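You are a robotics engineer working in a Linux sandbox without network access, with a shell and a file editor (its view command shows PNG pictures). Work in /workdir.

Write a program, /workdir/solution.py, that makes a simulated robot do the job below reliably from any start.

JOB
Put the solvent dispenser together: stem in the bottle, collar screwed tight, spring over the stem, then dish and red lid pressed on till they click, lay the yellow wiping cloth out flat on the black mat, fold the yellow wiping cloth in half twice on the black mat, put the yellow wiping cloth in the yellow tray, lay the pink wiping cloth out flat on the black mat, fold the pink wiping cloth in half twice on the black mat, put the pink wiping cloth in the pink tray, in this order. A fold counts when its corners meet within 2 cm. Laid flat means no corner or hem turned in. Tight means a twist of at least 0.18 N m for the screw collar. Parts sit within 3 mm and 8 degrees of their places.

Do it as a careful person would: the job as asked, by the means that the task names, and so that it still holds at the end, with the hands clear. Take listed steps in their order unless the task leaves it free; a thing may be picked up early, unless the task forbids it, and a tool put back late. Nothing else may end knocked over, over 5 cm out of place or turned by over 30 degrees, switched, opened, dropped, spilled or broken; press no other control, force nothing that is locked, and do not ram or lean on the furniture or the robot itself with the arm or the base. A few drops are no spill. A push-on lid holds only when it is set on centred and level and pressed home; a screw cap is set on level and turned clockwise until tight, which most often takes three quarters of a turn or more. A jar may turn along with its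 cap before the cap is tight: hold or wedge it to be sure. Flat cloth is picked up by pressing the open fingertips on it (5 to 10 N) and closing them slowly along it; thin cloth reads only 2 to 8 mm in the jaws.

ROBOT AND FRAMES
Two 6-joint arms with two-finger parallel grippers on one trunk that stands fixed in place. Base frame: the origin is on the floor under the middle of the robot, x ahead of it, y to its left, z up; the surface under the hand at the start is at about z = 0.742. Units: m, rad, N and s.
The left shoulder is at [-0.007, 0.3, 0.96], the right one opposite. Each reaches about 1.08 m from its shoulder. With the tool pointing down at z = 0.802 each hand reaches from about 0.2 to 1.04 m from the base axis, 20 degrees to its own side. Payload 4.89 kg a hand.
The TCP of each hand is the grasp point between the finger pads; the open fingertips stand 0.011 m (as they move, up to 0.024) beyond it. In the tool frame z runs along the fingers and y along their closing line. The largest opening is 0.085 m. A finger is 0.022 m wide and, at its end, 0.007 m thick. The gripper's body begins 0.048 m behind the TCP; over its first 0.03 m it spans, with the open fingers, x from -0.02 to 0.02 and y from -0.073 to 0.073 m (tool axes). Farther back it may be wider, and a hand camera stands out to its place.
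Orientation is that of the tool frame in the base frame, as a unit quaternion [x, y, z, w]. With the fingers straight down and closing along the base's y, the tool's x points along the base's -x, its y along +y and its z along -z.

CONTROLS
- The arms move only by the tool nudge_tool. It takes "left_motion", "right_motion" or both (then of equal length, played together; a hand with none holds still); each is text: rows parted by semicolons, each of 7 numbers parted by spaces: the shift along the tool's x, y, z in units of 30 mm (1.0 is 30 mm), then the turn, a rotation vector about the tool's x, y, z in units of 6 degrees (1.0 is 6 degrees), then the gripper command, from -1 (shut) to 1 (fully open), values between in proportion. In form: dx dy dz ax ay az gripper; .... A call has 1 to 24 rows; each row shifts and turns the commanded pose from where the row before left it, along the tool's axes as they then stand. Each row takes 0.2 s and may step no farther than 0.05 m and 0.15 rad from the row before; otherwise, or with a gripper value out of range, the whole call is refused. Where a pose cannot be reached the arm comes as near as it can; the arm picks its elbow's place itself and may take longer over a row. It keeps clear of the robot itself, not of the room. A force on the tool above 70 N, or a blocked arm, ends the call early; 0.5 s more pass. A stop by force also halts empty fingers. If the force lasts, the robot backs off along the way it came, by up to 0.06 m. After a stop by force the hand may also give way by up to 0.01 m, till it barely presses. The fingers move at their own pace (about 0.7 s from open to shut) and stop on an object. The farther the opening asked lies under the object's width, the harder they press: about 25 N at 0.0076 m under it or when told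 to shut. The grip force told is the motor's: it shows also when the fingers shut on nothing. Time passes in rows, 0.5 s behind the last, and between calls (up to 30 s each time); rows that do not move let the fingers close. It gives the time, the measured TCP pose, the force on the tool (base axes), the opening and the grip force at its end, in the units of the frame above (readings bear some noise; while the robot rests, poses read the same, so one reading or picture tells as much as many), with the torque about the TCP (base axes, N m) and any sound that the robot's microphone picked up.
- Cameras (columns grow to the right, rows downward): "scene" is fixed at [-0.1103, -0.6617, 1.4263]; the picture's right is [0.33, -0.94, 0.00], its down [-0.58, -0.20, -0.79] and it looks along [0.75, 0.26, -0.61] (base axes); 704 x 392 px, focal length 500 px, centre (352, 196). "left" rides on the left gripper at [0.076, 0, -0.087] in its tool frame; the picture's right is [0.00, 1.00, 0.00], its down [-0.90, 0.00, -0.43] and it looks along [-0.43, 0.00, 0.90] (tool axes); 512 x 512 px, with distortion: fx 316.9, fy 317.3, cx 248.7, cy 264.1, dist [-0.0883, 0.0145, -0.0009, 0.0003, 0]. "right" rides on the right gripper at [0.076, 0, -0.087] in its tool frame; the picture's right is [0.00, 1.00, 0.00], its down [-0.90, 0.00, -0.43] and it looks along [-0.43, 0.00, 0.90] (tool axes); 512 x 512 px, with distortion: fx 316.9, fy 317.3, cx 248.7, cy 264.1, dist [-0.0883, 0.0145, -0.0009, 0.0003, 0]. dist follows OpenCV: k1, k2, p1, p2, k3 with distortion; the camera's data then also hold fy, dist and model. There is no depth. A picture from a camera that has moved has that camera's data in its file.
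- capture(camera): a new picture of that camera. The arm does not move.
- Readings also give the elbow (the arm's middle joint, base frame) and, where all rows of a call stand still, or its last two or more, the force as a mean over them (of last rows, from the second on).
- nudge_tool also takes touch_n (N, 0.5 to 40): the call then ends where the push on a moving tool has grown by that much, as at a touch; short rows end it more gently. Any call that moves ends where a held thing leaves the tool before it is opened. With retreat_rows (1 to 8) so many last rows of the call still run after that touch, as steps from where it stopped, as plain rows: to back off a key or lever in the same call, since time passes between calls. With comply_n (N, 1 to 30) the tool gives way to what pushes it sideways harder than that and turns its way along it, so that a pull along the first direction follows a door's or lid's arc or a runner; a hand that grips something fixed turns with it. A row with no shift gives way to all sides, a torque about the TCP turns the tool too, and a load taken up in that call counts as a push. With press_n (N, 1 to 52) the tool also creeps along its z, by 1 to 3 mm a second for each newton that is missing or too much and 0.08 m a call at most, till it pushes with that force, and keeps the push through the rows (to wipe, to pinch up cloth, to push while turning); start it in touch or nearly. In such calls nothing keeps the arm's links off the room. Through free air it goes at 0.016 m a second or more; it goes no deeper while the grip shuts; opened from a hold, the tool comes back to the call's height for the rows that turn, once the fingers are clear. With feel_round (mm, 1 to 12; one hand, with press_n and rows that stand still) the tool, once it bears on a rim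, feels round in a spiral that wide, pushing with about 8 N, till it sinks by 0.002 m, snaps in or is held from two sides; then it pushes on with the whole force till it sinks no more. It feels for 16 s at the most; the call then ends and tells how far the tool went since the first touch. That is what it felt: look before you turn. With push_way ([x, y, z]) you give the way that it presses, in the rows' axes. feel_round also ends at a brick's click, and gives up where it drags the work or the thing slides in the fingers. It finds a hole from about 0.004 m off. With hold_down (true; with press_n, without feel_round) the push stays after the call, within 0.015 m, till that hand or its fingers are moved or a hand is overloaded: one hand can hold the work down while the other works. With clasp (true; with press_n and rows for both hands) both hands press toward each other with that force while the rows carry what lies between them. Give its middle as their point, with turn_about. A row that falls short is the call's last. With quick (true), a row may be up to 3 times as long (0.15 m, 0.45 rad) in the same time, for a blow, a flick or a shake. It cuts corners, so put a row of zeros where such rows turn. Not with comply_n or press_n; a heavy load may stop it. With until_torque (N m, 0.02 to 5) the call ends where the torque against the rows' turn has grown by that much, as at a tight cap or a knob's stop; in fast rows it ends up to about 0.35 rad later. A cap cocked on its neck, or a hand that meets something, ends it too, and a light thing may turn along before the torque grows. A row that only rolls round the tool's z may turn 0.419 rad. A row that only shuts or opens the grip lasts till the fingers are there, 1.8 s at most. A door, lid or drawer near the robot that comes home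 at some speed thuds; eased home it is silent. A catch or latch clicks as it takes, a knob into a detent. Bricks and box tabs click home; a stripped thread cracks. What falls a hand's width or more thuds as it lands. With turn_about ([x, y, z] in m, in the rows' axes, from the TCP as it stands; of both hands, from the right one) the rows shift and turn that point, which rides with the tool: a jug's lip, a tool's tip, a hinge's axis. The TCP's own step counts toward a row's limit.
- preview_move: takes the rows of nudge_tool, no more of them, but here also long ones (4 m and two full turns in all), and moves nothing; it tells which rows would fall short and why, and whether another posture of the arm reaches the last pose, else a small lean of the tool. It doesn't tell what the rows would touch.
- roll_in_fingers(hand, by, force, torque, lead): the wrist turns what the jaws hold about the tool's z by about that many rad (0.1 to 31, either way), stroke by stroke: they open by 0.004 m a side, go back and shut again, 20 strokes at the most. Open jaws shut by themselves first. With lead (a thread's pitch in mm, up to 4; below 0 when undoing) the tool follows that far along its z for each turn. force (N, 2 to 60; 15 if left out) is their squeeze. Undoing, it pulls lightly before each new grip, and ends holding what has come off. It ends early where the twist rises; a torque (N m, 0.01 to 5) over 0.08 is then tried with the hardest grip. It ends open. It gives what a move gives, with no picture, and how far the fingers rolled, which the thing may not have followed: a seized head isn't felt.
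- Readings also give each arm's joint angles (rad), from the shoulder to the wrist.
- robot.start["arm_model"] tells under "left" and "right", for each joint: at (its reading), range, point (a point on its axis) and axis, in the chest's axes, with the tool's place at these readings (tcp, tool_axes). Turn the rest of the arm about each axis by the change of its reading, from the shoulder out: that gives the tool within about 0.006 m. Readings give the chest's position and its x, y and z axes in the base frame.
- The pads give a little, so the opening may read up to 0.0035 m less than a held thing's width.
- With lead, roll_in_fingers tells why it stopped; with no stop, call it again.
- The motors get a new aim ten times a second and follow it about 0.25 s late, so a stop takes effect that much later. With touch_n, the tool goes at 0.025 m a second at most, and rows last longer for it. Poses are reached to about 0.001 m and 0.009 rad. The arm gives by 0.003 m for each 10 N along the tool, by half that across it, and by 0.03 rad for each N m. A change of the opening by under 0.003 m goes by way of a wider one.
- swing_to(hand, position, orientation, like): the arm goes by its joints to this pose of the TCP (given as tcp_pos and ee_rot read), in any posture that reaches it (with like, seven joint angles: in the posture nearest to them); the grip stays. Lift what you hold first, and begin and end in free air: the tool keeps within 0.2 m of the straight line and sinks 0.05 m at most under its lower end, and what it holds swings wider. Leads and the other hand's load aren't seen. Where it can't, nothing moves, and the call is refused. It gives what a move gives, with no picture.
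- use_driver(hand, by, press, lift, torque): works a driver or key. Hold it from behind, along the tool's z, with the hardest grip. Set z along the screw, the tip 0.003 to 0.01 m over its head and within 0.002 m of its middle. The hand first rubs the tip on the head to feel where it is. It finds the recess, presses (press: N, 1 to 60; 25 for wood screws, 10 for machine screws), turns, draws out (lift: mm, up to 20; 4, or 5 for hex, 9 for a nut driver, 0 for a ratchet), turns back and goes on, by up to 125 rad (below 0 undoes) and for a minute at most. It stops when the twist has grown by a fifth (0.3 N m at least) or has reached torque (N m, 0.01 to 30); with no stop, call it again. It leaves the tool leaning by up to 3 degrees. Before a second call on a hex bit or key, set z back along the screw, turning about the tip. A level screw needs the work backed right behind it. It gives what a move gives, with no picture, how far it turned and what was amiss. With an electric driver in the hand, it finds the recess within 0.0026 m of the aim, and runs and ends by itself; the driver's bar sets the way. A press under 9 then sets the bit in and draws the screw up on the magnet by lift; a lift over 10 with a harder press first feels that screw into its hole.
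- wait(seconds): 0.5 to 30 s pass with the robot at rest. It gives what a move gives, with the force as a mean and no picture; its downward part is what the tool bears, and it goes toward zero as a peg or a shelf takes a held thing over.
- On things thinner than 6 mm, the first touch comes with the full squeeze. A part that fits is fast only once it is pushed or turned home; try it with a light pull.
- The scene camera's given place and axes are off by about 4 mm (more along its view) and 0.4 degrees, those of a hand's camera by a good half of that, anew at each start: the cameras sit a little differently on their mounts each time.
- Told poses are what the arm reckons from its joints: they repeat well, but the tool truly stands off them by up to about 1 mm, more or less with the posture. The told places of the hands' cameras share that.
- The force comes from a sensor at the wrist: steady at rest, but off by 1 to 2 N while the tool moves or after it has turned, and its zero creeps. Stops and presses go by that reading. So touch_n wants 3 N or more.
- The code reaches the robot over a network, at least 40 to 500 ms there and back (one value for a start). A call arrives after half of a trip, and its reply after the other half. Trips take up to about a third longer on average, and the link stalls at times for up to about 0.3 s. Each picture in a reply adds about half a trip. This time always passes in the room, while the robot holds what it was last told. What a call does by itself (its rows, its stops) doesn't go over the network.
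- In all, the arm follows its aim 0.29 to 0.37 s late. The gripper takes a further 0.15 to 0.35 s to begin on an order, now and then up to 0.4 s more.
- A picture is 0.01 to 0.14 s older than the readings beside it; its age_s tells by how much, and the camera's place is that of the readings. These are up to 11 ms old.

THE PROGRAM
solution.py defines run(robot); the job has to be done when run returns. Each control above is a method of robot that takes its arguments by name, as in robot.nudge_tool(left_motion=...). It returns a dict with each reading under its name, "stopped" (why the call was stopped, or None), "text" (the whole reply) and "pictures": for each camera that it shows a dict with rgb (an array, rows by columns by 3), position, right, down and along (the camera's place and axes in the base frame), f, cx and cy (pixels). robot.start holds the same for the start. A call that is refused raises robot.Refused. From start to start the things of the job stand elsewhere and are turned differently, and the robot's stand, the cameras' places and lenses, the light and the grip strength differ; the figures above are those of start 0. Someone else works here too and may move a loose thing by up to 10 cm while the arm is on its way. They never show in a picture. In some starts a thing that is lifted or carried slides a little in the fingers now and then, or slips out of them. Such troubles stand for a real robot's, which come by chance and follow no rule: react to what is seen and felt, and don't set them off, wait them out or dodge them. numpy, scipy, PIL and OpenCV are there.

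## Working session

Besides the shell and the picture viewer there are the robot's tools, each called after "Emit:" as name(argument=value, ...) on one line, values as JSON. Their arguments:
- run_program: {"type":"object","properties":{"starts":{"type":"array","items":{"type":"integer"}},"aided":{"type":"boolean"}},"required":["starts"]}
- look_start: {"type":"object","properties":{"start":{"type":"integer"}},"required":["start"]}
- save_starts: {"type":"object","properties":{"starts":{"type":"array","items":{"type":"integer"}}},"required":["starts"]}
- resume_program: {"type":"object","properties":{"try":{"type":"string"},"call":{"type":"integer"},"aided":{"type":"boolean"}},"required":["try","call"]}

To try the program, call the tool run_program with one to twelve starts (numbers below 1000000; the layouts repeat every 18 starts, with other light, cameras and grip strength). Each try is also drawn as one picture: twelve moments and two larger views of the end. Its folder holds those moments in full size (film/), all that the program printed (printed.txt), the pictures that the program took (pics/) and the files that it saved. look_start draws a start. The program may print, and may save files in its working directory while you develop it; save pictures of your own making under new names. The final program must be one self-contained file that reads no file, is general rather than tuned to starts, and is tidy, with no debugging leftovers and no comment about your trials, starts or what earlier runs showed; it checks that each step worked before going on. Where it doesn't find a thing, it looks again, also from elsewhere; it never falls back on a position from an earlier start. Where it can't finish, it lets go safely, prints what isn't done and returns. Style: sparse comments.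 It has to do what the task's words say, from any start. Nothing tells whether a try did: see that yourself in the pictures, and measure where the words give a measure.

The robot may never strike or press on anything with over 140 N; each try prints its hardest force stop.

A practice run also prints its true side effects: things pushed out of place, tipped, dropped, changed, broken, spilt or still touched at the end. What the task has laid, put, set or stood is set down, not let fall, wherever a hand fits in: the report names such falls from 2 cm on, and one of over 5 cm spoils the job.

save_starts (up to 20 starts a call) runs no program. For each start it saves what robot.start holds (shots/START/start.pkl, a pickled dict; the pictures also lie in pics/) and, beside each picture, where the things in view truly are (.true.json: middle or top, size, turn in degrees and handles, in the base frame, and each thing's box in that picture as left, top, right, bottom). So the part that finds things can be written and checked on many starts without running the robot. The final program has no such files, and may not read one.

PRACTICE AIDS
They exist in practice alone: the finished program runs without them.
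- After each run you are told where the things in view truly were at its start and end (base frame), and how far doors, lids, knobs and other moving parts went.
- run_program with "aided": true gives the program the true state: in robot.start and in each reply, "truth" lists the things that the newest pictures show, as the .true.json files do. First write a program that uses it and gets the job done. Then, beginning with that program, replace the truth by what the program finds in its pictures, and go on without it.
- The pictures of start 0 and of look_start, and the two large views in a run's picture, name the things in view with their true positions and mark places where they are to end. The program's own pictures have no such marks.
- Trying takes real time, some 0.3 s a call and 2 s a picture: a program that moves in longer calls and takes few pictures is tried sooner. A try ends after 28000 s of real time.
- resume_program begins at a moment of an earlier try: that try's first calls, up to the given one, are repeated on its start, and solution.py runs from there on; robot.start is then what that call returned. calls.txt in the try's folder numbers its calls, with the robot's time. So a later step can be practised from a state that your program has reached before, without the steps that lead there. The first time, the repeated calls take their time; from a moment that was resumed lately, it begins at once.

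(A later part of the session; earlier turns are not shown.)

```bash
cd /workdir && cat src/cloth.py
```

```text
TIP = tip_length(0)
SIDE_PITCH = math.radians(68)
SIDE_YAW = {"left": -1.35, "right": 1.2}
HOOK = vec(0.53, -0.04, 0)
HANG_Z = 0.915
AHEAD = vec(1, 0, 0)
LEFT = vec(0, 1, 0)
STILL = np.zeros(3)
HALF = CLOTH_SIDE / 2
SCOOP_ROLL = 0.25
MEET = 0.0195
PARK = {"left": (vec(0.45, 0.15, 1.0), down(-1.1, 0.3), GAP_MAX), "right": (vec(0.5, -0.7, 1.05), down(), GAP_MAX)}


class Cloth:
    """Lays one cloth out, folds it and puts it in its tray."""

    def __init__(self, rig, mat, colour, obstacles):
        self.rig, self.mat, self.colour, self.obstacles = rig, mat, colour, obstacles
        self.tray = None
        self.picks = self.misses = self.relays = 0
        self.creased = False

    def tip(self, hand):
        p, R = self.rig.pose(hand)
        return p + R[:, 2] * TIP

    def holds(self, hand):
        return self.rig.opening[hand] == 0 and self.rig.gap(hand) > 0.0005

    def reach(self, hand, tip, R, square=False, then=STILL):
        """The pose that puts the shut fingertips at tip, leant outward as far as needed; square keeps both level."""
        out = tip - self.rig.kin[hand].point[0]
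        for angle in np.radians(np.arange(0, 60, 3)):
            leant = lean(R, R[:, 0] * (R[:, 0] @ out) if square else out, angle)
            p = tip - leant[:, 2] * TIP
            if self.rig.reaches(hand, p, leant) and (then is STILL or self.rig.reaches(hand, p + then, leant)):
                return p, leant
        raise Trouble("a place is out of reach")

    def carry(self, paths, **options):
        """Moves hands that hold the cloth."""
        rig = self.rig
        holding = [h for h in paths if rig.opening[h] == 0]
        if rig.play(paths, **options) or rig.short or not all(self.holds(h) for h in holding):
            log("carry", rig.now["stopped"], rig.short, [rig.gap(h) for h in holding])  #D
            raise Trouble("the %s cloth was not carried to its place" % self.colour)

    def look(self, centre, z):
        rig = self.rig
        eye = rig.leaning("right", at(centre + AHEAD * 0.065, z), down(0, -0.15))
        rig.play({"left": [(PARK["left"][0] + LEFT * max(0.0, centre[1] + 0.25),) + PARK["left"][1:]], "right": [eye + (GAP_MAX,)]})
        return rig.look("right")

    def locate_tray(self):
        spots = [self.mat + vec(dx, dy, 0) for dx, dy in ((0.05, -0.29), (0.18, -0.29), (-0.08, -0.29), (0.05, -0.15), (0.05, 0.3))]
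        for spot, z in ([(self.tray.middle, 0.99)] if self.tray else []) + [(spot, 1.14) for spot in spots]:
            tray = find_tray(self.look(spot, z), self.colour, spot)
            if tray and z < 1.1 and norm(tray.middle - spot) < 0.03:
                self.tray = tray
                keep(self.rig, "tray")  #D
                return
            if tray:
                self.tray = find_tray(self.look(tray.middle, 0.99), self.colour, tray.middle) or tray
                return
        if self.tray is None:
            raise Trouble("the %s tray was not found" % self.colour)

    def locate(self, *spots):
        """The cloth's outline, looked for at the spots and then all over the table."""
        spots += tuple(self.mat + vec(dx, dy, 0) for dx, dy in ((0, 0), (0.06, 0.3), (0.22, 0.25), (0.05, -0.25), (0.25, -0.1), (-0.05, 0.5)))
        for spot in spots:
            outline = find_cloth(self.look(spot, 1.12), self.colour, spot, self.tray)
            if outline and (not outline.whole or norm(outline.middle - spot) > 0.15):
                outline = find_cloth(self.look(outline.middle, 1.12), self.colour, outline.middle, self.tray)
            if outline:
                return outline
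        return None

    def set_on(self, spots, opening):
        """Sets each hand's fingertips down at its (spot, orientation, shift to come)."""
        rig = self.rig
        low = {}
        for hand, (spot, R, shift) in spots.items():
            p, R = self.reach(hand, at(spot, MAT_Z), R, opening > 0, shift)
            low[hand] = p + UP * (0.001 + 0.011 * abs(R[2, 0])) + R[:, 2] * (TIP - tip_length(opening)), R
        if rig.play({h: [(p + UP * 0.09, R, opening), (p + UP * 0.025, R)] for h, (p, R) in low.items()}) or rig.short:
            raise Trouble("the %s cloth was not reached" % self.colour)
        rig.play({h: [pose] for h, pose in low.items()}, step=0.01, touch_n=8)

    def rise(self, hands, *heights):
        rig = self.rig
        rig.play({h: [self.reach(h, self.tip(h) + UP * up, rig.pose(h)[1]) for up in heights] for h in hands})

    def pinch(self, spots, opening):
        """Pinches the cloth up at each hand's (spot, orientation, drift while closing); true if all hold it."""
        rig = self.rig
        self.set_on(spots, opening)
        poses = {h: rig.pose(h) + (spots[h][2],) for h in spots}
        rig.play({h: [(p + drift * k, R, opening * (1 - k)) for k in (0, 0, 0.2, 0.4, 0.6, 0.8, 1, 1, 1)]
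                  for h, (p, R, drift) in poses.items()}, press_n=7)
        log("closed", opening, [rig.gap(h) for h in spots], rig.now["time_s"])  #D
        self.rise(spots, 0.012)
        log("pinched", [rig.gap(h) * (rig.gap(h) > 0.0012) for h in spots])  #D
        if all(rig.gap(hand) > 0.0012 for hand in spots):
            return True
        self.let_go({h: -s[2] for h, s in spots.items()}, opening)
        return False

    def wipe(self, spots, force=4):
        """Draws the cloth along under each hand's shut fingertips: (spot, orientation, shift)."""
        rig = self.rig
        self.set_on(spots, 0)
        poses = {h: rig.pose(h) + (spots[h][2],) for h in spots}
        rig.play({h: [(p, R), (p, R), (p + shift, R)] for h, (p, R, shift) in poses.items()}, step=0.008, press_n=force)
        self.rise(spots, 0.02, 0.16)

    def let_go(self, shifts, opening, **options):
        rig = self.rig
        poses = {h: rig.pose(h) + (shift,) for h, shift in shifts.items()}
        rig.play({h: [(p + shift * k, R, opening * min(k, 1)) for k in (0.2, 0.4, 0.6, 0.8, 1, 1.15)]
                  for h, (p, R, shift) in poses.items()}, **options)
        self.rise(shifts, 0.03, 0.15)

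    def set_down(self):
        """Lays the cloth on the mat if a hand still holds it, and clears the hands."""
        rig = self.rig
        holders = [h for h in HANDS if self.holds(h)][-1:]
        for hand in HANDS:
            if hand not in holders:
                rig.grip(hand, max(rig.opening[hand], 0.04))
                self.rise([hand], max(0.005, 0.95 - self.tip(hand)[2]))
                rig.move(hand, PARK[hand])
        for hand in holders:
            end = self.mat + vec(-0.08, 0.09, 0)
            R = down(-1.1 if hand == "left" else 0.0)
            self.rise([hand], max(0.005, 1.08 - self.tip(hand)[2]))
            rig.move(hand, *[self.reach(hand, end + AHEAD * back + UP * up, R) for back, up in ((0.12, 0.35), (0.06, 0.15), (0, 0.018))])
            self.let_go({hand: STILL}, 0.05)

    def station(self, hand, away=0.21, z=0.96):
        return at(HOOK - heading(SIDE_YAW[hand]) * away, z), down(SIDE_YAW[hand], SIDE_PITCH), GAP_MAX

    def scan(self, taker, holder):
        """Turns the hanging cloth before the taker's camera."""
        rig = self.rig
        z = rig.pose(holder)[0][2]
        for _ in range(4):
            self.carry({holder: [(at(HOOK, z), down(-1.2))], taker: [self.station(taker)]})
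            view = rig.look(taker)
            mask, low = hanging_mask(view, self.colour, HOOK)
            if mask is not None and (abs(low[2] - HANG_Z) < 0.02 or z in (1.06, 1.31)):
                break
            z = float(np.clip(z - 0.1 if mask is None else z + HANG_Z - low[2], 1.06, 1.31))
        else:
            raise Trouble("the hanging cloth is not seen")
        sights = [(view, mask, -1.2)]
        for yaw in (-0.4, 0.4, 1.2):
            self.carry({holder: [(at(HOOK, z), down(yaw))] * 2}, swing=0.14)
            view = rig.look(taker)
            sights.append((view, hanging_mask(view, self.colour, HOOK)[0], yaw))
        hull = Hull(HOOK, [s for s in sights if s[1] is not None], low[2])
        if hull.low is None:
            raise Trouble("the hanging cloth is not seen")
        log("scan", taker, "len", self.tip(holder)[2] - hull.low, rig.now["time_s"])  #D
        return hull

    def take(self, taker, holder, hull, up, misses):
        """Grips the hanging cloth at its hem, that far over its lowest corner; after misses, deeper and at a slant."""
        rig = self.rig
        way = heading(SIDE_YAW[taker])
        ends = hull.ends(hull.low + max(up, 0.025))
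        lowest = np.mean(hull.ends(hull.low), 0)

        def yaw_for(near, far):
            return wrap(bearing(way) - bearing(far - near))

        def cost(pair):
            awkward = abs(yaw_for(*pair) - 0.25 * SIDE_YAW[holder])
            return awkward + 99 * (awkward > 2.4) + 100 * norm(pair[0] - lowest) * (up < 0.03)

        near, far = min((ends, ends[::-1]), key=cost)
        yaw = yaw_for(near, far)
        yaw -= math.copysign(0.7, yaw) * (misses == 2)
        aim, depth = (near, 0.01 + 0.2 * up) if up > 0.03 else (lowest, 0.017)
        R = down(SIDE_YAW[taker], SIDE_PITCH)
        goal = at(HOOK + turn(UP * yaw) @ aim, hull.low + up + 0.003 * misses) + way * (depth + 0.011 * misses) - R[:, 2] * TIP
        lowest = at(HOOK + turn(UP * yaw) @ lowest, hull.low)
        self.carry({holder: [(rig.pose(holder)[0], down(yaw))] * 4, taker: [(goal - way * 0.1, R, min(GAP_MAX, (0.06 if up > 0.03 else 0.045) + 0.02 * misses))] * 4})
        view = rig.look(taker)
        seen = hanging_mask(view, self.colour, lowest)[1]
        if seen is not None and norm(seen - lowest) < 0.06:
            goal = goal + (seen - lowest) * (1 if up < 0.03 else UP)
        flip(rig, self.colour, view, "pre", view.project(goal + R[:, 2] * TIP))  #D
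        rig.move(taker, (goal - way * 0.08, R), (goal, R), step=0.03)
        gap = rig.grip(taker, 0)
        log("took", taker, up, gap, rig.now["time_s"])  #D
        if gap < 0.0008:
            rig.move(taker, (goal - way * 0.12, R, GAP_MAX))
        return gap >= 0.0008

    def level(self, middle, Rl, Rr, slack):
        """Brings both hands, which hold the cloth, side by side."""
        left, right = self.tip("left"), self.tip("right")
        span = norm(left - right) - slack
        paths = {h: [] for h in HANDS}
        for t in (0.3, 0.65, 1):
            centre = (left + right) / 2 * (1 - t) + middle * t
            side = unit(unit(left - right) * (1 - t) + LEFT * t) * span / 2
            for h, R, k in zip(HANDS, (Rl, Rr), (1, -1)):
                paths[h].append(self.reach(h, centre + side * k, down(*(angles(self.rig.pose(h)[1]) * (1 - t) + angles(R) * t))))
        self.carry(paths)

    def hand_over(self, taker, holder):
        rig = self.rig
        self.level(at(HOOK, 1.15), down(-1.1, 0.6), down(1.1, 0.6), 0.015)
        rig.grip(holder, GAP_MAX)
        p, R = rig.pose(holder)
        rig.move(holder, (p - R[:, 2] * 0.06, R))
        self.carry({holder: [self.station(holder, 0.25, 1.0)], taker: [(at(HOOK, 1.27), down(-1.2))]})

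    def stretch(self, most):
        """Draws the hands apart till the cloth is taut; returns their distance."""
        rig = self.rig
        way = self.tip("left") - self.tip("right")
        shift = unit(way) * max(most - norm(way), 0.002) / 2
        (pl, Rl), (pr, Rr) = rig.pose("left"), rig.pose("right")
        taut = rig.play({"left": [(pl + shift, Rl)], "right": [(pr - shift, Rr)]}, step=0.003, touch_n=3)
        log("stretch", norm(way), norm(self.tip("left") - self.tip("right")), bool(taut), [rig.gap(h) for h in HANDS])  #D
        return norm(self.tip("left") - self.tip("right")) - 0.006 * bool(taut)

    def spread(self, ends, way, depth, drag, last):
        """Lays down what hangs that deep from the hands, drawing them along way to their (tip, orientation) in ends."""
        run = depth + drag
        path = [(-way * back, up) for back, up in ((run, depth + 0.035), (run - 0.02, depth), (run - depth * 0.55, depth * 0.45))]
        self.carry({h: [self.reach(h, at(tip + shift, MAT_Z + up), R) for shift, up in path + last[h]]
                    for h, (tip, R) in ends.items()}, step=0.035)

    def pick_up(self, outline):
        """Lifts the cloth by its top layer: near its sharpest corner, later its nearest, and after folding its open one."""
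        def rank(corner):
            return -corner[1] @ (AHEAD + LEFT) if self.creased else corner[1][0] if self.picks else corner[3]

        grips = []
        for _, p, into, _ in sorted(outline.corners(), key=rank) if outline else ():
            spot, R = p + into * (0.065 if self.creased else 0.05), down(wrap(2 * bearing(into)) / 2)
            room = clearance(at(spot, MAT_Z + TIP) + hand_points(0.05) @ R.T, self.obstacles + self.tray.rim())
            if room > 0.01 and outline.inset(spot) > 0.008 and spot[0] > self.mat[0] - HALF - 0.035:
                grips.append((spot, R))
        grips.append((outline.middle, down()) if outline else (self.tray.middle + (AHEAD + LEFT) * 0.02, down(self.tray.skew)))
        spot, R = grips[self.misses // 2 % len(grips)]
        draw(self.rig, self.colour, outline, "heap", [spot])  #D
        if not self.pinch({"right": (spot, R, STILL)}, min(0.05, (0.025 if self.creased else 0.034) + 0.008 * self.misses)):
            self.misses += 1
            return False
        self.picks, self.misses, self.creased = self.picks + 1, 0, False
        above = at((spot + self.mat + vec(-0.1, 0.15, 0)) / 2, 1.17)
        self.carry({"right": [self.reach("right", at(spot, 0.92 if outline else 1.08), R),
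                              self.reach("right", above, down(angles(R)[0] / 2 - 0.6)), (at(HOOK, 1.2), down(-1.2))]})
        return True

    def untangle(self):
        """Passes the hanging cloth from corner to corner, then lays it down doubled, with one hem lying free."""
        holder, taker = "right", "left"
        passes = misses = 0
        while misses < 4:
            hull = self.scan(taker, holder)
            last = holder == "left" and (self.tip(holder)[2] - hull.low > 0.255 or passes > 2)
            if not self.take(taker, holder, hull, (0.065, 0.05, 0.045)[self.picks % 3] if last else 0.014, misses):
                misses += 1
            elif last:
                break
            else:
                self.hand_over(taker, holder)
                holder, taker, passes, misses = taker, holder, passes + 1, 0
        else:
            raise Trouble("no corner of the %s cloth was caught" % self.colour)
        Rl, Rr = down(-1.1, 0.55), down(1.1, 0.55)
        self.level(at(self.mat + vec(-0.1, 0.1, 0), 1.08), Rl, Rr, -0.01)
        side = LEFT * self.stretch(0.35) / 2
        scene(self.rig, self.colour, "taut")  #D
        end = self.mat + vec(0.08, 0.05, 0)
        last = {h: [(-AHEAD * 0.035, 0.03), (STILL, 0.012)] for h in HANDS}
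        self.spread({"left": (end + side, Rl), "right": (end - side, Rr)}, AHEAD, 0.22, 0.025, last)
        self.let_go({"left": LEFT * 0.02, "right": -LEFT * 0.02}, 0.05)

    def relay(self, left, right, open_already):
        """Takes the near hem at its ends, lets the cloth hang from it and lays it on the mat."""
        along = unit(at(right - left, 0))
        into = np.cross(UP, along)
        opening = 0.032
        inward = np.clip((norm(right - left) - 0.185) / 2, 0.014, (0.04 if open_already else 0.02, 0.04))
        spots = {h: (corner + into * (0.006 + opening / 2) + along * k * shift, down(bearing(along * k)), into * opening / 2)
                 for h, corner, k, shift in zip(HANDS, (left, right), (1, -1), inward)}
        if not self.pinch(spots, opening):
            return False
        Rl, Rr = down(-math.pi / 2), down(math.pi / 2)
        self.level(at(self.mat + vec(0.0, 0.03, 0), 1.04), Rl, Rr, 0.0)
        side = LEFT * self.stretch(norm(self.tip("left") - self.tip("right")) + 0.05) / 2
        inset = 0.006 + opening
        end = self.mat + vec(inset - HALF - 0.022, (inward[1] - inward[0]) / 2, 0)
        last = {h: [(AHEAD * 0.002, 0.025), (AHEAD * 0.014, 0.004)] for h in HANDS}
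        self.spread({"left": (end + side, Rl), "right": (end - side, Rr)}, -AHEAD, CLOTH_SIDE - inset - 0.005, 0.025, last)
        self.let_go({h: -AHEAD * 0.034 for h in HANDS}, opening, press_n=3)
        return True

    def unroll(self, outline):
        """Draws the cloth away by its far corners, which unrolls the near hem."""
        nl, nr, fr, fl = outline.box()
        across, ahead = unit(fl - fr), unit(fl - nl)
        spots = {}
        for h, corner, k in (("left", fl, 1), ("right", fr, -1)):
            shift = AHEAD * np.clip(self.mat[0] + 0.165 - corner[0], 0.01, 0.075)
            spots[h] = corner - across * k * 0.03 - ahead * 0.022, down(-0.6 * k), shift
        log("unroll", [s[2][0] for s in spots.values()])  #D
        self.wipe(spots)

    def smooth(self, outline):
        """Wipes the bluntest corner outward with one finger while the other one pins the cloth."""
        tip = max(outline.tips(), key=outline.outset)
        into, start = unit(at(outline.middle - tip, 0)), 0.01 + 2 * min(outline.outset(tip), 0.028)
        self.set_on({"right": (tip + into * start, down(wrap(2 * bearing(into) - math.pi) / 2), STILL)}, 0.004)
        p, R = self.rig.pose("right")
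        openings = 0.004 + (start + 0.01) * np.clip(np.arange(-1, 9) / 7, 0, 1)
        self.rig.move("right", *[(p - into * (o - 0.004) / 2 - UP * (TIP - tip_length(o)), R, o) for o in openings], press_n=4)
        self.rise(["right"], 0.02, 0.1)
        log("smooth", outline.outset(tip))  #D

    def on_mat(self, outline):
        return outline.whole and np.abs(outline.points - self.mat)[:, :2].max() < MAT_SIDE / 2 + 0.004

    def lies_flat(self, outline):
        """Whether no corner or hem is turned in; a tip that stays curled however it is laid may stand a little short."""
        if outline.area < 0.9 * CLOTH_SIDE ** 2 or not self.on_mat(outline):
            return False
        curl = 0.001 * np.clip(self.relays - 2, 0, 4)
        log("nicks", [round(1000 * outline.outset(tip)) for tip in outline.tips()])  #D
        return outline.misfit(CLOTH_SIDE, CLOTH_SIDE) < 0.0145 + curl and outline.bluntness() < 0.0095 + curl

    def lay_flat(self, outline):
        relays, just_laid, smoothed = 0, False, 0
        for _ in range(60):
            draw(self.rig, self.colour, outline, "lay")  #D
            self.rig.check_time()
            if outline and self.lies_flat(outline):
                return outline
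            spread = outline.area / CLOTH_SIDE ** 2 if outline else 0
            hems = outline.hems() if spread > 0.44 and norm((outline.middle - self.mat)[:2]) < 0.15 else []
            log("hems", [round(float(h[0]), 1) for h in hems], "spread", spread, self.rig.now["time_s"])  #D
            if just_laid and spread > 0.8:
                self.unroll(outline)
                just_laid = False
            elif spread > 0.95 and self.relays > 1 and smoothed < 2 and outline.bluntness() > 0.0075:
                self.smooth(outline)
                smoothed += 1
            elif hems and hems[0][0] < 6 and relays < (3 if spread > 0.8 else 0 if self.creased else 2):
                relays, smoothed = relays + 1, 0
                just_laid = self.relay(*hems[0][1:], spread > 0.8)
                self.relays += just_laid
            else:
                relays, just_laid = 0, False
                if self.pick_up(outline):
                    self.untangle()
            outline = self.locate()
        raise Trouble("the %s cloth could not be laid flat" % self.colour)

    def folded(self, centre, width, slack):
        """The outline of the cloth, which has to lie folded to that width."""
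        outline = find_cloth(self.look(centre, 1.04 if width > HALF else 0.98), self.colour, centre, self.tray)
        draw(self.rig, self.colour, outline, "fold%d" % (1 + (width == HALF)))  #D
        if outline is None or outline.fold_misfit(width, HALF) > slack or not self.on_mat(outline):
            raise Trouble("the corners of the %s cloth do not meet" % self.colour)
        return outline

    def fold_across(self, outline):
        """Lifts the cloth by its middle line, so that it hangs doubled, and lays it down that way."""
        nl, nr, fr, fl = outline.quad()
        # A slight slant lets the lower layer stand out on the right, where it is scooped up next.
        left, right = (nl + fl) / 2 + AHEAD * 0.0058, (nr + fr) / 2 + AHEAD * 0.0018
        across = unit(left - right)
        if not self.pinch({"left": (left - across * 0.025, down(bearing(-across)), STILL),
                           "right": (right + across * 0.025, down(bearing(across)), STILL)}, 0.04):
            raise Trouble("the %s cloth was not pinched up" % self.colour)
        side = LEFT * (norm(self.tip("left") - self.tip("right")) + 0.003) / 2
        Rl, Rr = down(-math.pi / 2), down(math.pi / 2)
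        self.level(at((left + right) / 2, MAT_Z + 0.165), Rl, Rr, -0.003)
        self.creased = True
        end = self.mat + vec(-0.1, 0.015, 0)
        last = {h: [(AHEAD * 0.035, 0.03), (STILL, 0.008)] for h in HANDS}
        self.spread({"left": (end + side, Rl), "right": (end - side, Rr)}, -AHEAD, 0.118, 0.075, last)
        self.let_go({h: -AHEAD * 0.026 for h in HANDS}, 0.03)
        return self.folded(end + AHEAD * 0.05, CLOTH_SIDE, 0.016)

    def scoop(self, outline, travel, lift, force):
        """Pushes the right edge up against a finger that stands by lift over the mat; returns the poses that undo this."""
        rig = self.rig
        nl, nr, fr, fl = outline.box()
        edge, into = (nr + fr) / 2, unit(nl + fl - nr - fr)

        def pose(k, z):
            opening = travel * (1 - k)
            roll = min(SCOOP_ROLL, lift / (opening + 0.007))
            R = lean(down(bearing(into) - math.pi / 2), into, roll)
            pad = at(edge + into * (travel * k - 0.006), z + 0.007 * math.sin(roll))
            return pad + R[:, 1] * opening / 2 - R[:, 2] * tip_length(opening), R, opening

        p, R, _ = pose(0, MAT_Z)
        rig.move("right", (p + UP * 0.07, R, travel), (p + UP * 0.015, R))
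        rig.move("right", (p - UP * 0.004, R), step=0.005, touch_n=5)
        z = MAT_Z + rig.pose("right")[0][2] - p[2]
        for shares in ((0, 0, 0), (0.17, 0.33, 0.5), (0.67, 0.83, 1, 1, 1)):
            rig.move("right", *[pose(k, z) for k in shares], press_n=force)
            z += rig.pose("right")[0][2] - pose(shares[-1], z)[0][2]
        log("scooped", travel, rig.gap("right"), z - MAT_Z, rig.now["time_s"])  #D
        return [pose(k, z + 0.001) for k in (1, 0.8, 0.6, 0.4, 0.2, 0, 0)]

    def put_back(self, poses):
        self.rig.move("right", *poses, press_n=3)
        self.rise(["right"], 0.03, 0.12)

    def turn_over(self, outline, travel):
        """Takes the scooped edge over to the left one; if the lower layer stays behind, takes it back instead."""
        rig = self.rig
        nl, nr, fr, fl = outline.box()
        middle, way = (nl + nr + fr + fl) / 4, unit(nl + fl - nr - fr)
        radius = norm(nl - nr) / 2 - travel + 0.006

        def arc(*steps):
            for k in np.array(steps) / 18:
                R = lean(down(bearing(way) - math.pi / 2), way, SCOOP_ROLL - 0.55 * k)
                tip = middle - way * (radius + 0.0035 * k) * math.cos(k * math.pi) + AHEAD * 0.003 * k
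                yield tip + UP * (0.8 * radius * math.sin(k * math.pi) + 0.004 + 0.011 * k) - R[:, 2] * TIP, R

        self.carry({"right": list(arc(1, 2, 4, 6, 8))})
        view = rig.look("right")
        keep(rig, "mid")  #D
        corner = [[fr + way * a + unit(nr - fr) * b for a in np.linspace(0.015, 0.05, 8)] for b in np.linspace(0, 0.03, 7)]
        behind = view.sample(getattr(view.shades, self.colour), corner).mean() > 0.2
        log("behind", behind)  #D
        if behind:
            back = list(arc(6, 4, 2, 1, 0))
            self.carry({"right": back + [(back[-1][0] - way * 0.004, back[-1][1])]})
            return False
        self.carry({"right": list(arc(10, 12, 14, 16, 17, 18))})
        p, R = rig.pose("right")
        drift = (way + UP * 2 * abs(R[2, 1])) * 0.015
        rig.move("right", *[(p + drift * k, R, 0.03 * k) for k in (0.25, 0.5, 0.75, 1, 1)])
        rig.move("right", (p + drift + way * 0.045, R), (p + drift + way * 0.05 + UP * 0.08, R), step=0.012)
        self.rise(["right"], 0.06)
        return True

    def brush(self, spot, shift):
        """Slides the top layer along under the shut fingertips."""
        rig = self.rig
        p, R = self.reach("right", at(spot, MAT_Z), down())
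        rig.move("right", (p + UP * 0.07, R, 0), (p + UP * 0.02, R))
        rig.move("right", (p, R), step=0.007, touch_n=3)
        p = rig.pose("right")[0]
        rig.move("right", (p, R), (p + shift, R), (p + shift, R), step=0.005, press_n=2)
        self.rise(["right"], 0.02, 0.07)

    def corners_meet(self, near, skew, hidden=()):
        """Looks closely at the open corner of the cloth, folded twice; hidden are corners known to lie underneath."""
        rig = self.rig
        yaw = skew - math.pi / 2
        rig.move("right", rig.leaning("right", at(near + heading(yaw) * 0.05 - AHEAD * 0.01, 0.83), down(yaw)) + (GAP_MAX,))
        view = rig.look("right")
        keep(rig, "trayside" if self.tray.beyond(near) < 0 else "matside")  #D
        corners = np.array(list(layer_corners(view, self.colour, near, skew, self.tray)) + list(hidden))[:, :2]
        apart = np.linalg.norm(corners[:, None] - corners, axis=-1).max()
        packet(self, "tray" if self.tray.beyond(near) < 0 else "mat", corners, apart)  #D
        return apart < MEET and norm(corners[0] - near[:2]) < 0.035

    def fold_along(self, outline):
        """Folds the right half onto the left one."""
        for travel in (0.052, 0.056, 0.049):
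            undo = self.scoop(outline, travel, 0.0025, 16)
            if self.rig.gap("right") > 0.0012 and self.turn_over(outline, travel):
                break
            self.put_back(undo)
            outline = self.folded(outline.middle, CLOTH_SIDE, 0.017)
        else:
            raise Trouble("the edge of the %s cloth was not caught" % self.colour)
        under = [outline.quad()[3] - LEFT * 0.005]
        outline = self.folded(outline.middle + LEFT * HALF / 2, HALF, 0.02)
        if self.corners_meet(outline.box()[3], 0.0, under):
            return outline
        outline = self.settle(outline)
        if self.corners_meet(outline.box()[3], 0.0):
            return outline
        raise Trouble("the corners of the %s cloth do not meet" % self.colour)

    def catch(self, outline):
        """Takes the folded cloth by its last fold; returns how far the fingers went for it."""
        for travel in (0.035, 0.04, 0.046):
            undo = self.scoop(outline, travel, 0.015, 8)
            if self.rig.gap("right") > 0.0012:
                return travel
            self.put_back(undo)
            outline = self.folded(outline.middle, HALF, 0.02)
        raise Trouble("the folded %s cloth was not caught" % self.colour)

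    def settle(self, outline):
        """Lifts the folded cloth and draws it along the mat, which smooths its layers."""
        log("settle")  #D
        self.catch(outline)
        tip, R = at(self.tip("right"), MAT_Z), down(angles(self.rig.pose("right")[1])[0])
        self.carry({"right": [self.reach("right", tip + vec(0, -aside, up), R) for aside, up in ((0, 0.015), (0.01, 0.07), (0.05, 0.07), (0.094, 0.03), (0.09, 0.01))]}, step=0.025)
        self.let_go({"right": -LEFT * 0.014}, 0.03)
        return self.folded(outline.middle - LEFT * 0.09, HALF, 0.016)

    def stow(self, outline):
        """Draws the folded cloth by its last fold over the rim into the tray."""
        rig = self.rig
        self.locate_tray()
        travel = self.catch(outline)
        tip, way = at(self.tip("right"), MAT_Z), heading(self.tray.skew - math.pi / 2)
        end = self.tray.middle + way * (HALF / 2 - travel + 0.012)
        gate = self.tray.middle - way * (TRAY_SIDE / 2 + 0.03)
        yaw = angles(rig.pose("right")[1])[0]
        tail = tip + heading(yaw + math.pi / 2) * 0.08
        path = [(tip + UP * 0.015, yaw)]
        curve = [tip * (1 - t) ** 2 + (gate - way * 0.09) * 2 * t * (1 - t) + gate * t * t for t in np.linspace(0.1, 1, 10)]
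        for k, p in enumerate(curve + [gate + way * 0.03, gate + way * 0.06]):
            tail = p + unit(tail - p) * 0.08
            path.append((at(p, MAT_Z + min(0.07, 0.04 + 0.02 * k)), bearing(p - tail) + math.pi / 2))
        path += [(end + way * beyond + UP * up, self.tray.skew) for beyond, up in ((-0.04, 0.05), (0.004, 0.03), (0, 0.012))]
        self.carry({"right": [self.reach("right", p, down(yaw)) for p, yaw in path]}, step=0.025)
        self.let_go({"right": way * 0.014}, 0.03)
        self.locate_tray()
        if not self.corners_meet(self.tray.middle + turn(UP * self.tray.skew) @ vec(0.07, 0.07, 0), self.tray.skew):
            raise Trouble("the %s cloth does not lie folded in its tray" % self.colour)

    def put_away(self):
        for attempt in range(10):
            try:
                self.locate_tray()
                outline = self.locate(self.mat + vec(0.06, 0.3, 0)) if attempt == 0 else self.locate()
                return self.stow(self.fold_along(self.fold_across(self.lay_flat(outline))))
            except Trouble as trouble:
                log("TROUBLE", trouble, self.rig.now["time_s"])  #D
                why = trouble
                self.set_down()
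                self.rig.check_time()
        raise why
```

```bash
cd /workdir && cat src/base.py src/rig.py src/main.py src/x17.py
```

```text
import math

import cv2
import numpy as np
from scipy import ndimage
from scipy.optimize import least_squares
from scipy.spatial.transform import Rotation

TABLE_Z = 0.740
MAT_Z = 0.742
MAT_SIDE = 0.35
TABLE_TINT = np.array([0.86, 1.0, 0.865])
UP = np.array([0.0, 0.0, 1.0])
GAP_MAX = 0.085
GIVE = 0.0003
TIME_LIMIT = 2000
HANDS = ("left", "right")
FINGER_OUTLINE = ((0, 450), (140, 450), (95, 345), (95, 295), (145, 295), (265, 385), (265, 515), (0, 515))


class Trouble(Exception):
    """A step did not work."""


def vec(*v):
    return np.array(v, float)


def unit(v):
    v = np.asarray(v, float)
    return v / (np.linalg.norm(v) + 1e-12)


def norm(v):
    return float(np.linalg.norm(v))


def at(p, z):
    return vec(p[0], p[1], z)


def heading(a):
    return vec(math.cos(a), math.sin(a), 0.0)


def bearing(v):
    return math.atan2(v[1], v[0])


def wrap(a):
    return (a + math.pi) % (2 * math.pi) - math.pi


def turn(rv):
    return Rotation.from_rotvec(rv).as_matrix()


def rotvec(R):
    return Rotation.from_matrix(R).as_rotvec()


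def down(yaw=0.0, pitch=0.0, roll=0.0):
    """Tool orientation: fingers down, the camera looking along yaw; pitch lifts the fingers that way."""
    return turn(UP * yaw) @ turn(vec(0, -pitch, 0)) @ turn(vec(roll, 0, 0)) @ np.diag([-1.0, 1.0, -1.0])


def angles(R):
    """The yaw, pitch and roll from which down() makes R."""
    M = R @ np.diag([-1.0, 1.0, -1.0])
    return vec(math.atan2(M[1, 0], M[0, 0]), math.asin(np.clip(M[2, 0], -1, 1)), math.atan2(M[2, 1], M[2, 2]))


def tip_length(opening):
    """How far the fingertips stand beyond the TCP."""
    return float(np.interp(opening, (0, 0.02, 0.04, 0.06, 0.085), (0.0237, 0.0237, 0.022, 0.0185, 0.0105)))


def lean(R, toward, angle):
    """R, tipped so that the fingers point by angle toward a level direction."""
    return turn(np.cross(-UP, unit(at(toward, 0))) * angle) @ R


def hand_points(opening):
    """Points on the fingers, the gripper's body and the camera, in the tool frame."""
    tip = tip_length(opening)
    out = []
    for back in np.arange(0, 0.075, 0.008):
        outer = np.interp(back, (0.015, 0.06), (opening / 2 + 0.008, 0.05 + 0.27 * opening))
        out += [(x, side * y, tip - back) for x in (-0.013, 0, 0.013) for side in (-1, 1) for y in (opening / 2, outer)]
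    out += [(x, y, -0.048) for x in (-0.02, 0.02) for y in np.linspace(-0.065, 0.065, 9)]
    for a in np.arange(12) * math.pi / 6:
        out += [(0.042 * math.cos(a), 0.042 * math.sin(a), -0.075)]
        out += [(0.076 + r * math.cos(a), r * math.sin(a), -0.075) for r in (0.012, 0.028)]
    return np.array(out)


class Kinematics:
    """Forward and inverse kinematics of one arm."""

    def __init__(self, model, chest):
        keep = [i for i, a in enumerate(model["axis"]) if norm(a) > 0.5]
        self.keep = keep
        self.home = np.array(model["at"])[keep]
        self.range = np.array(model["range"])[keep]
        self.point = np.array(model["point"])[keep] + chest
        self.axis = np.array([unit(model["axis"][i]) for i in keep])
        self.tcp = np.array(model["tcp"]) + chest
        self.tool = Rotation.from_matrix(np.array(model["tool_axes"]).T).as_matrix()
        self.spin = -np.sign(self.axis[-1] @ self.tool[:, 2])

    def forward(self, q):
        R, t = np.eye(3), np.zeros(3)
        points, axes = [], []
        for p, a, d in zip(self.point, self.axis, q - self.home):
            points.append(R @ p + t)
            axes.append(R @ a)
            J = cv2.Rodrigues(a * d)[0]
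            t = t + R @ (p - J @ p)
            R = R @ J
        return R @ self.tcp + t, R @ self.tool, np.array(points), np.array(axes)

    def inverse(self, p, R, q):
        """The joint angles for a pose, followed from q; None if they are out of reach or range."""
        q = np.array(q, float)
        for _ in range(60):
            pc, Rc, points, axes = self.forward(q)
            e = np.r_[p - pc, 0.3 * cv2.Rodrigues(R @ Rc.T)[0].ravel()]
            if norm(e) < 3e-4:
                inside = (q > self.range[:, 0] + 0.04) & (q < self.range[:, 1] - 0.04)
                return q if inside.all() else None
            J = np.vstack([np.cross(axes, pc - points).T, 0.3 * axes.T])
            dq = np.linalg.solve(J.T @ J + 1e-4 * np.eye(6), J.T @ e)
            q += dq * min(1.0, 0.35 / np.abs(dq).max())
            q[2] = max(q[2], 0.02)
        return None


def white_balance(rgb):
    """Colour gains from a picture taken straight down: roughly by the gripper's grey body, then by the table."""
    body = rgb[492:510, 190:320].mean((0, 1)) + 0.5
    gains = body[1] / body
    smooth = cv2.blur(rgb, (5, 5)) * gains + 0.5
    tint = smooth / smooth[..., 1:2]
    table = (np.abs(tint - TABLE_TINT).max(-1) < 0.1) & (smooth[..., 1] > 110)
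    return gains * TABLE_TINT / np.median(tint[table], 0) if table.mean() > 0.02 else gains


class View:
    """One picture with its camera."""

    def __init__(self, data, gains=1.0):
        self.rgb = np.clip(data["rgb"] * gains, 0, 255).astype(np.uint8)
        self.K = np.array([[data["f"], 0, data["cx"]], [0, data.get("fy", data["f"]), data["cy"]], [0, 0, 1.0]])
        self.dist = np.array(data.get("dist", np.zeros(5)), float)
        self.pos = np.array(data["position"], float)
        self.R = Rotation.from_matrix(np.array([data["right"], data["down"], data["along"]]).T).as_matrix()
        self.shades = Shades(self.rgb)
        self.free = np.ones(self.rgb.shape[:2], np.float32)
        for side in (1, -1):
            cv2.fillPoly(self.free, [np.array([(252 + side * u, v) for u, v in FINGER_OUTLINE])], 0)

    def project(self, P):
        P = np.asarray(P, float)
        c = (P - self.pos) @ self.R
        z = np.maximum(c[..., 2], 1e-3)
        x, y = np.clip(c[..., 0] / z, -2, 2), np.clip(c[..., 1] / z, -2, 2)
        k1, k2, p1, p2, k3 = self.dist
        r2 = x * x + y * y
        s = 1 + r2 * (k1 + r2 * (k2 + r2 * k3))
        u = x * s + 2 * p1 * x * y + p2 * (r2 + 2 * x * x)
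        v = y * s + p1 * (r2 + 2 * y * y) + 2 * p2 * x * y
        return np.stack([self.K[0, 0] * u + self.K[0, 2], self.K[1, 1] * v + self.K[1, 2]], -1)

    def rays(self, uv):
        uv = np.asarray(uv, float)
        n = cv2.undistortPointsIter(uv.reshape(-1, 1, 2), self.K, self.dist, None, None, (3, 15, 1e-8)).reshape(-1, 2)
        return (np.c_[n, np.ones(len(n))] @ self.R.T).reshape(uv.shape[:-1] + (3,))

    def on_level(self, uv, z):
        r = self.rays(uv)
        return self.pos + r * ((z - self.pos[2]) / np.minimum(r[..., 2:], -1e-6))

    def between(self, P, z):
        """Where the lines of sight to points pass the height z."""
        return self.pos + (P - self.pos) * (self.pos[2] - z) / (self.pos[2] - P[..., 2:])

    def sample(self, image, P, how=cv2.INTER_LINEAR):
        uv = self.project(P).astype(np.float32)
        return cv2.remap(image, uv[..., 0], uv[..., 1], how)


class Rig:
    """Moves the arms along paths given in the base frame and takes the pictures."""

    def __init__(self, robot):
        self.robot = robot
        self.now = robot.start
        chest = np.array(robot.start["chest position"])
        self.kin = {h: Kinematics(robot.start["arm_model"][h], chest) for h in HANDS}
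        self.opening = {h: self.gap(h) for h in HANDS}
        self.bias = {h: np.zeros(3) for h in HANDS}
        self.gains = {h: white_balance(robot.start["pictures"][h]["rgb"]) for h in HANDS}
        self.pushing = {h: 0 for h in HANDS}
        self.snaps = self.bumps = 0
        self.short = False
        self.wall = math.inf
        self.seed = {h: self.joints(h) for h in HANDS}
        for h in HANDS:
            middle = self.kin[h].inverse(vec(0.62, 0.25 if h == "left" else -0.35, 0.95), down(), self.seed[h])
            self.seed[h] = self.seed[h] if middle is None else middle

    def pose(self, hand):
        return np.array(self.now[hand + "_tcp_pos"]), Rotation.from_quat(self.now[hand + "_ee_rot"]).as_matrix()

    def gap(self, hand):
        return self.now[hand + "_finger_gap"]

    def joints(self, hand):
        return np.array(self.now[hand + "_joint angles"])[self.kin[hand].keep]

    def twist(self, hand):
        return self.now[hand + "_torque"][2]

    def call(self, name, **args):
        try:
            self.now = getattr(self.robot, name)(**args)
        except self.robot.Refused as why:
            raise Trouble("a move was refused: %s" % why)
        self.snaps += "snap" in self.now["text"]
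        self.short = "out of reach" in self.now["text"]
        self.bumps += "passed its limit" in (self.now["stopped"] or "")
        if self.bumps > 2:
            self.bumps = 0
            raise Trouble("the arm keeps running into something")
        return self.now

    def check_time(self):
        if self.now["time_s"] > TIME_LIMIT:
            raise Trouble("there were too many attempts")

    def look(self, hand):
        shot = self.robot.capture(camera=hand)
        self.shot = shot  #D
        view = View(shot["pictures"][hand], self.gains[hand])
        view.pos -= self.pose(hand)[1] @ self.bias[hand]
        return view

    def reaches(self, hand, p, R, opening=GAP_MAX):
        foremost = max((hand_points(opening) @ R[0]).max(), 0.058 - 0.12 * R[0, 2], 0.058 - 0.36 * R[0, 2])
        if p[0] + foremost > self.wall - 0.004:
            return False
        kin = self.kin[hand]
        yaw, pitch, roll = angles(R)
        q = kin.inverse(p, R, self.seed[hand] + vec(0, 0, 0, 0, 0, kin.spin * yaw))
        return q is not None and q[2] > 0.25

    def leaning(self, hand, p, R, opening=GAP_MAX):
        """The pose, leant outward as far as the arm needs to reach it and to stay off the wall."""
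        for angle in np.radians(np.arange(0, 60, 3)):
            leant = lean(R, p - self.kin[hand].point[0], angle)
            if self.reaches(hand, p, leant, opening):
                return p, leant
        raise Trouble("a place is out of reach")

    def rows(self, hand, poses):
        p, R = self.pose(hand)
        out = []
        for p1, R1, opening in poses:
            grip = np.clip(2 * opening / GAP_MAX - 1, -1, 1)
            row = np.r_[R.T @ (p1 - p) / 0.03, rotvec(R.T @ R1) / math.radians(6), grip]
            out.append(" ".join("%.4f" % v for v in row))
            p, R = p1, R1
        return out

    def play(self, paths, step=0.045, swing=0.135, spin=0.4, **options):
        """paths: for each hand, equally many waypoints (position, orientation[, opening]), played together."""
        poses = {h: [] for h in paths}
        last = {h: (self.pose(h)[0], angles(self.pose(h)[1])) for h in paths}
        for marks in zip(*paths.values()):
            goals = {h: (m[0], angles(m[1])) for h, m in zip(paths, marks)}
            count = 1
            for h, (p, e) in goals.items():
                d = np.abs(e - last[h][1])
                way = norm(p - last[h][0])
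                most = spin if way + d[1] + d[2] + abs(e[1]) + abs(e[2]) < 1e-6 else swing
                count = max(count, math.ceil(way / step), math.ceil(math.hypot(d[0] + d[2], d[1]) / most))
            for h, m in zip(paths, marks):
                (p0, e0), (p1, e1) = last[h], goals[h]
                if len(m) > 2:
                    self.opening[h] = m[2]
                poses[h] += [(p0 + t * (p1 - p0), down(*(e0 + t * (e1 - e0))), self.opening[h])
                             for t in np.arange(1, count + 1) / count]
            last = goals
        total = len(next(iter(poses.values())))
        size = math.ceil(total / math.ceil(total / 24))
        rows = {h: self.rows(h, poses[h]) for h in paths}
        for i in range(0, total, size):
            self.call("nudge_tool", **{h + "_motion": ";".join(rows[h][i:i + size]) for h in paths}, **options)
            if self.now["stopped"] or self.short:
                break
        return self.now["stopped"]

    def move(self, hand, *marks, **options):
        return self.play({hand: marks}, **options)

    def grip(self, hand, opening):
        self.opening[hand] = opening
        self.call("nudge_tool", **{hand + "_motion": "0 0 0 0 0 0 %.4f" % np.clip(2 * opening / GAP_MAX - 1, -1, 1)})
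        return self.gap(hand)

    def press(self, hand, force, rows=3, **options):
        p, R = self.pose(hand)
        self.pushing[hand] = force
        return self.move(hand, *[(p, R)] * rows, press_n=force, push_way=[float(v) for v in R.T @ -UP], **options)

    def roll(self, hand, angle, force):
        """Turns the tool clockwise round its own axis while it presses."""
        count = math.ceil(angle / 0.25)
        row = "0 0 0 0 0 %.4f %.4f" % (angle / count / math.radians(6), 2 * self.opening[hand] / GAP_MAX - 1)
        self.call("nudge_tool", **{hand + "_motion": ";".join([row] * count)}, press_n=force)

    def ease(self, hand):
        """Takes the push of the last press off."""
        p, R = self.pose(hand)
        if self.pushing[hand]:
            self.move(hand, (p + UP * GIVE * self.pushing[hand], R))
        self.pushing[hand] = 0


def clear_hands(rig):
    """Opens the hands and takes them up and away from the work."""
    for hand in HANDS:
        p, R = rig.pose(hand)
        rig.grip(hand, min(GAP_MAX, rig.gap(hand) + 0.03))
        rig.move(hand, rig.leaning(hand, at(p, max(p[2], 0.96)), R, rig.gap(hand)), PARK[hand])


def run(robot):
    rig = Rig(robot)
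    todo = ["the dispenser", "the yellow cloth", "the pink cloth"]
    try:
        dispenser = Dispenser(rig, find_the_mat(rig))
        log("mat", dispenser.mat)  #D
        dispenser.assemble()
        todo.pop(0)
        log("DISPENSER DONE", rig.now["time_s"])  #D
        for colour in ("yellow", "pink"):
            Cloth(rig, dispenser.mat, colour, dispenser.towers()).put_away()
            todo.pop(0)
            log("CLOTH DONE", colour, rig.now["time_s"])  #D
    except Trouble as why:
        print("Not done: %s, because %s." % (", ".join(todo), why))
        log("FAILED", why, rig.now["time_s"])  #D
    try:
        clear_hands(rig)
    except Trouble as why:
        print("The hands are not clear, because %s." % why)


def resumed(robot):
    pics = robot.start.setdefault("pictures", {})
    if "right" not in pics:
        pics["right"] = robot.capture(camera="right")["pictures"]["right"]
    pics.setdefault("left", pics["right"])
    rig = Rig(robot)
    mat = vec(0.55, -0.385, 0.742)
    rig.wall = mat[0] + 0.445
    c = Cloth(rig, mat, "yellow", [(mat + vec(0.24, 0, 0), 0.028, 0.88)])
    c.tray = Tray(np.array([vec(0.481, -0.678, 0) + heading(math.radians(-96 + 45 + 90 * k)) * 0.134 for k in range(4)]))
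    return rig, c


def layers(c, tag, skew=0.0):
    t = truth(c.rig.robot.capture(camera="right"), "yellow wiping cloth") or truth(c.rig.robot.capture(camera="scene"), "yellow wiping cloth")
    if t is None:
        return print(tag, "unseen")
    C = np.array(t["own_corners"])[ORDER]
    print(tag, np.round(1000 * (C[1:] - C[0]) @ turn(UP * skew)).astype(int).tolist(), "L1", C[0].tolist(), "top", t["top_z"], "gap", c.rig.gap("right"), c.rig.now["time_s"])
    return C


def side_view(c, p, yaw, tag, dist=0.2, pitch=0.75):
    rig = c.rig
    R = down(yaw, pitch)
    q = p - R @ vec(-0.43, 0, 0.9) * dist - R @ vec(0.076, 0, -0.087)
    q = q + UP * max(0, 0.815 - q[2])
    rig.move("right", (at(rig.pose("right")[0], 0.9), rig.pose("right")[1], GAP_MAX), (at(q, 0.9), R), (q, R))
    v = rig.look("right")
    u = v.project(p)
    im = cv2.getRectSubPix(v.rgb, (280, 170), (float(u[0]), float(u[1])))[::-1, ::-1]
    save(tag, cv2.resize(np.clip((im - 10.0) * 1.4, 0, 255).astype(np.uint8), None, fx=2, fy=2, interpolation=cv2.INTER_CUBIC))
    rig.move("right", (at(rig.pose("right")[0], 0.9), rig.pose("right")[1]))


def stroke(c, fixed, way, first, last, force, step=0.0):
    """One finger stays at fixed, the other one (step higher) goes from first to last along way."""
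    rig = c.rig
    flat = down(wrap(2 * bearing(way) - math.pi) / 2)

    def pose(o, z):
        R = lean(flat, way, math.atan2(step, o + 0.007))
        y = R[:, 1] * np.sign(R[:, 1] @ way)
        return at(fixed, z) + y * o / 2 - R[:, 2] * tip_length(o), R, o

    p, R, _ = pose(first, MAT_Z)
    rig.move("right", (p + UP * 0.08, R, first), (p + UP * 0.035, R))
    rig.move("right", (p, R), step=0.008, touch_n=3)
    z = MAT_Z + rig.pose("right")[0][2] - p[2]
    n = max(3, math.ceil(abs(last - first) / 0.007))
    rig.move("right", *[pose(first + (last - first) * k, z) for k in np.clip(np.arange(-1, n + 3) / n, 0, 1)], press_n=force)
    print("stroke z", round(z - MAT_Z, 4), round(rig.pose("right")[0][2] - pose(last, MAT_Z)[0][2], 4), "gap", rig.gap("right"), rig.now["right_ft_force"])
    c.rise(["right"], 0.02, 0.1)


def pat(c, spot, along, slide, opening=0.045, force=8):
    """Presses both fingertips, in a row along a line, on spot; they come down at a slant."""
    rig = c.rig
    R = down(wrap(2 * bearing(along) - math.pi) / 2)
    p = at(spot, MAT_Z + 0.006 + tip_length(opening))
    rig.move("right", (p - slide + UP * 0.07, R, opening), (p - slide + UP * 0.022, R))
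    rig.move("right", (p, R), step=0.008)
    rig.press("right", force)
    print("pat z", round(rig.pose("right")[0][2] - tip_length(opening) - MAT_Z, 4), rig.now["right_ft_force"])
    c.rise(["right"], 0.02, 0.07)
```

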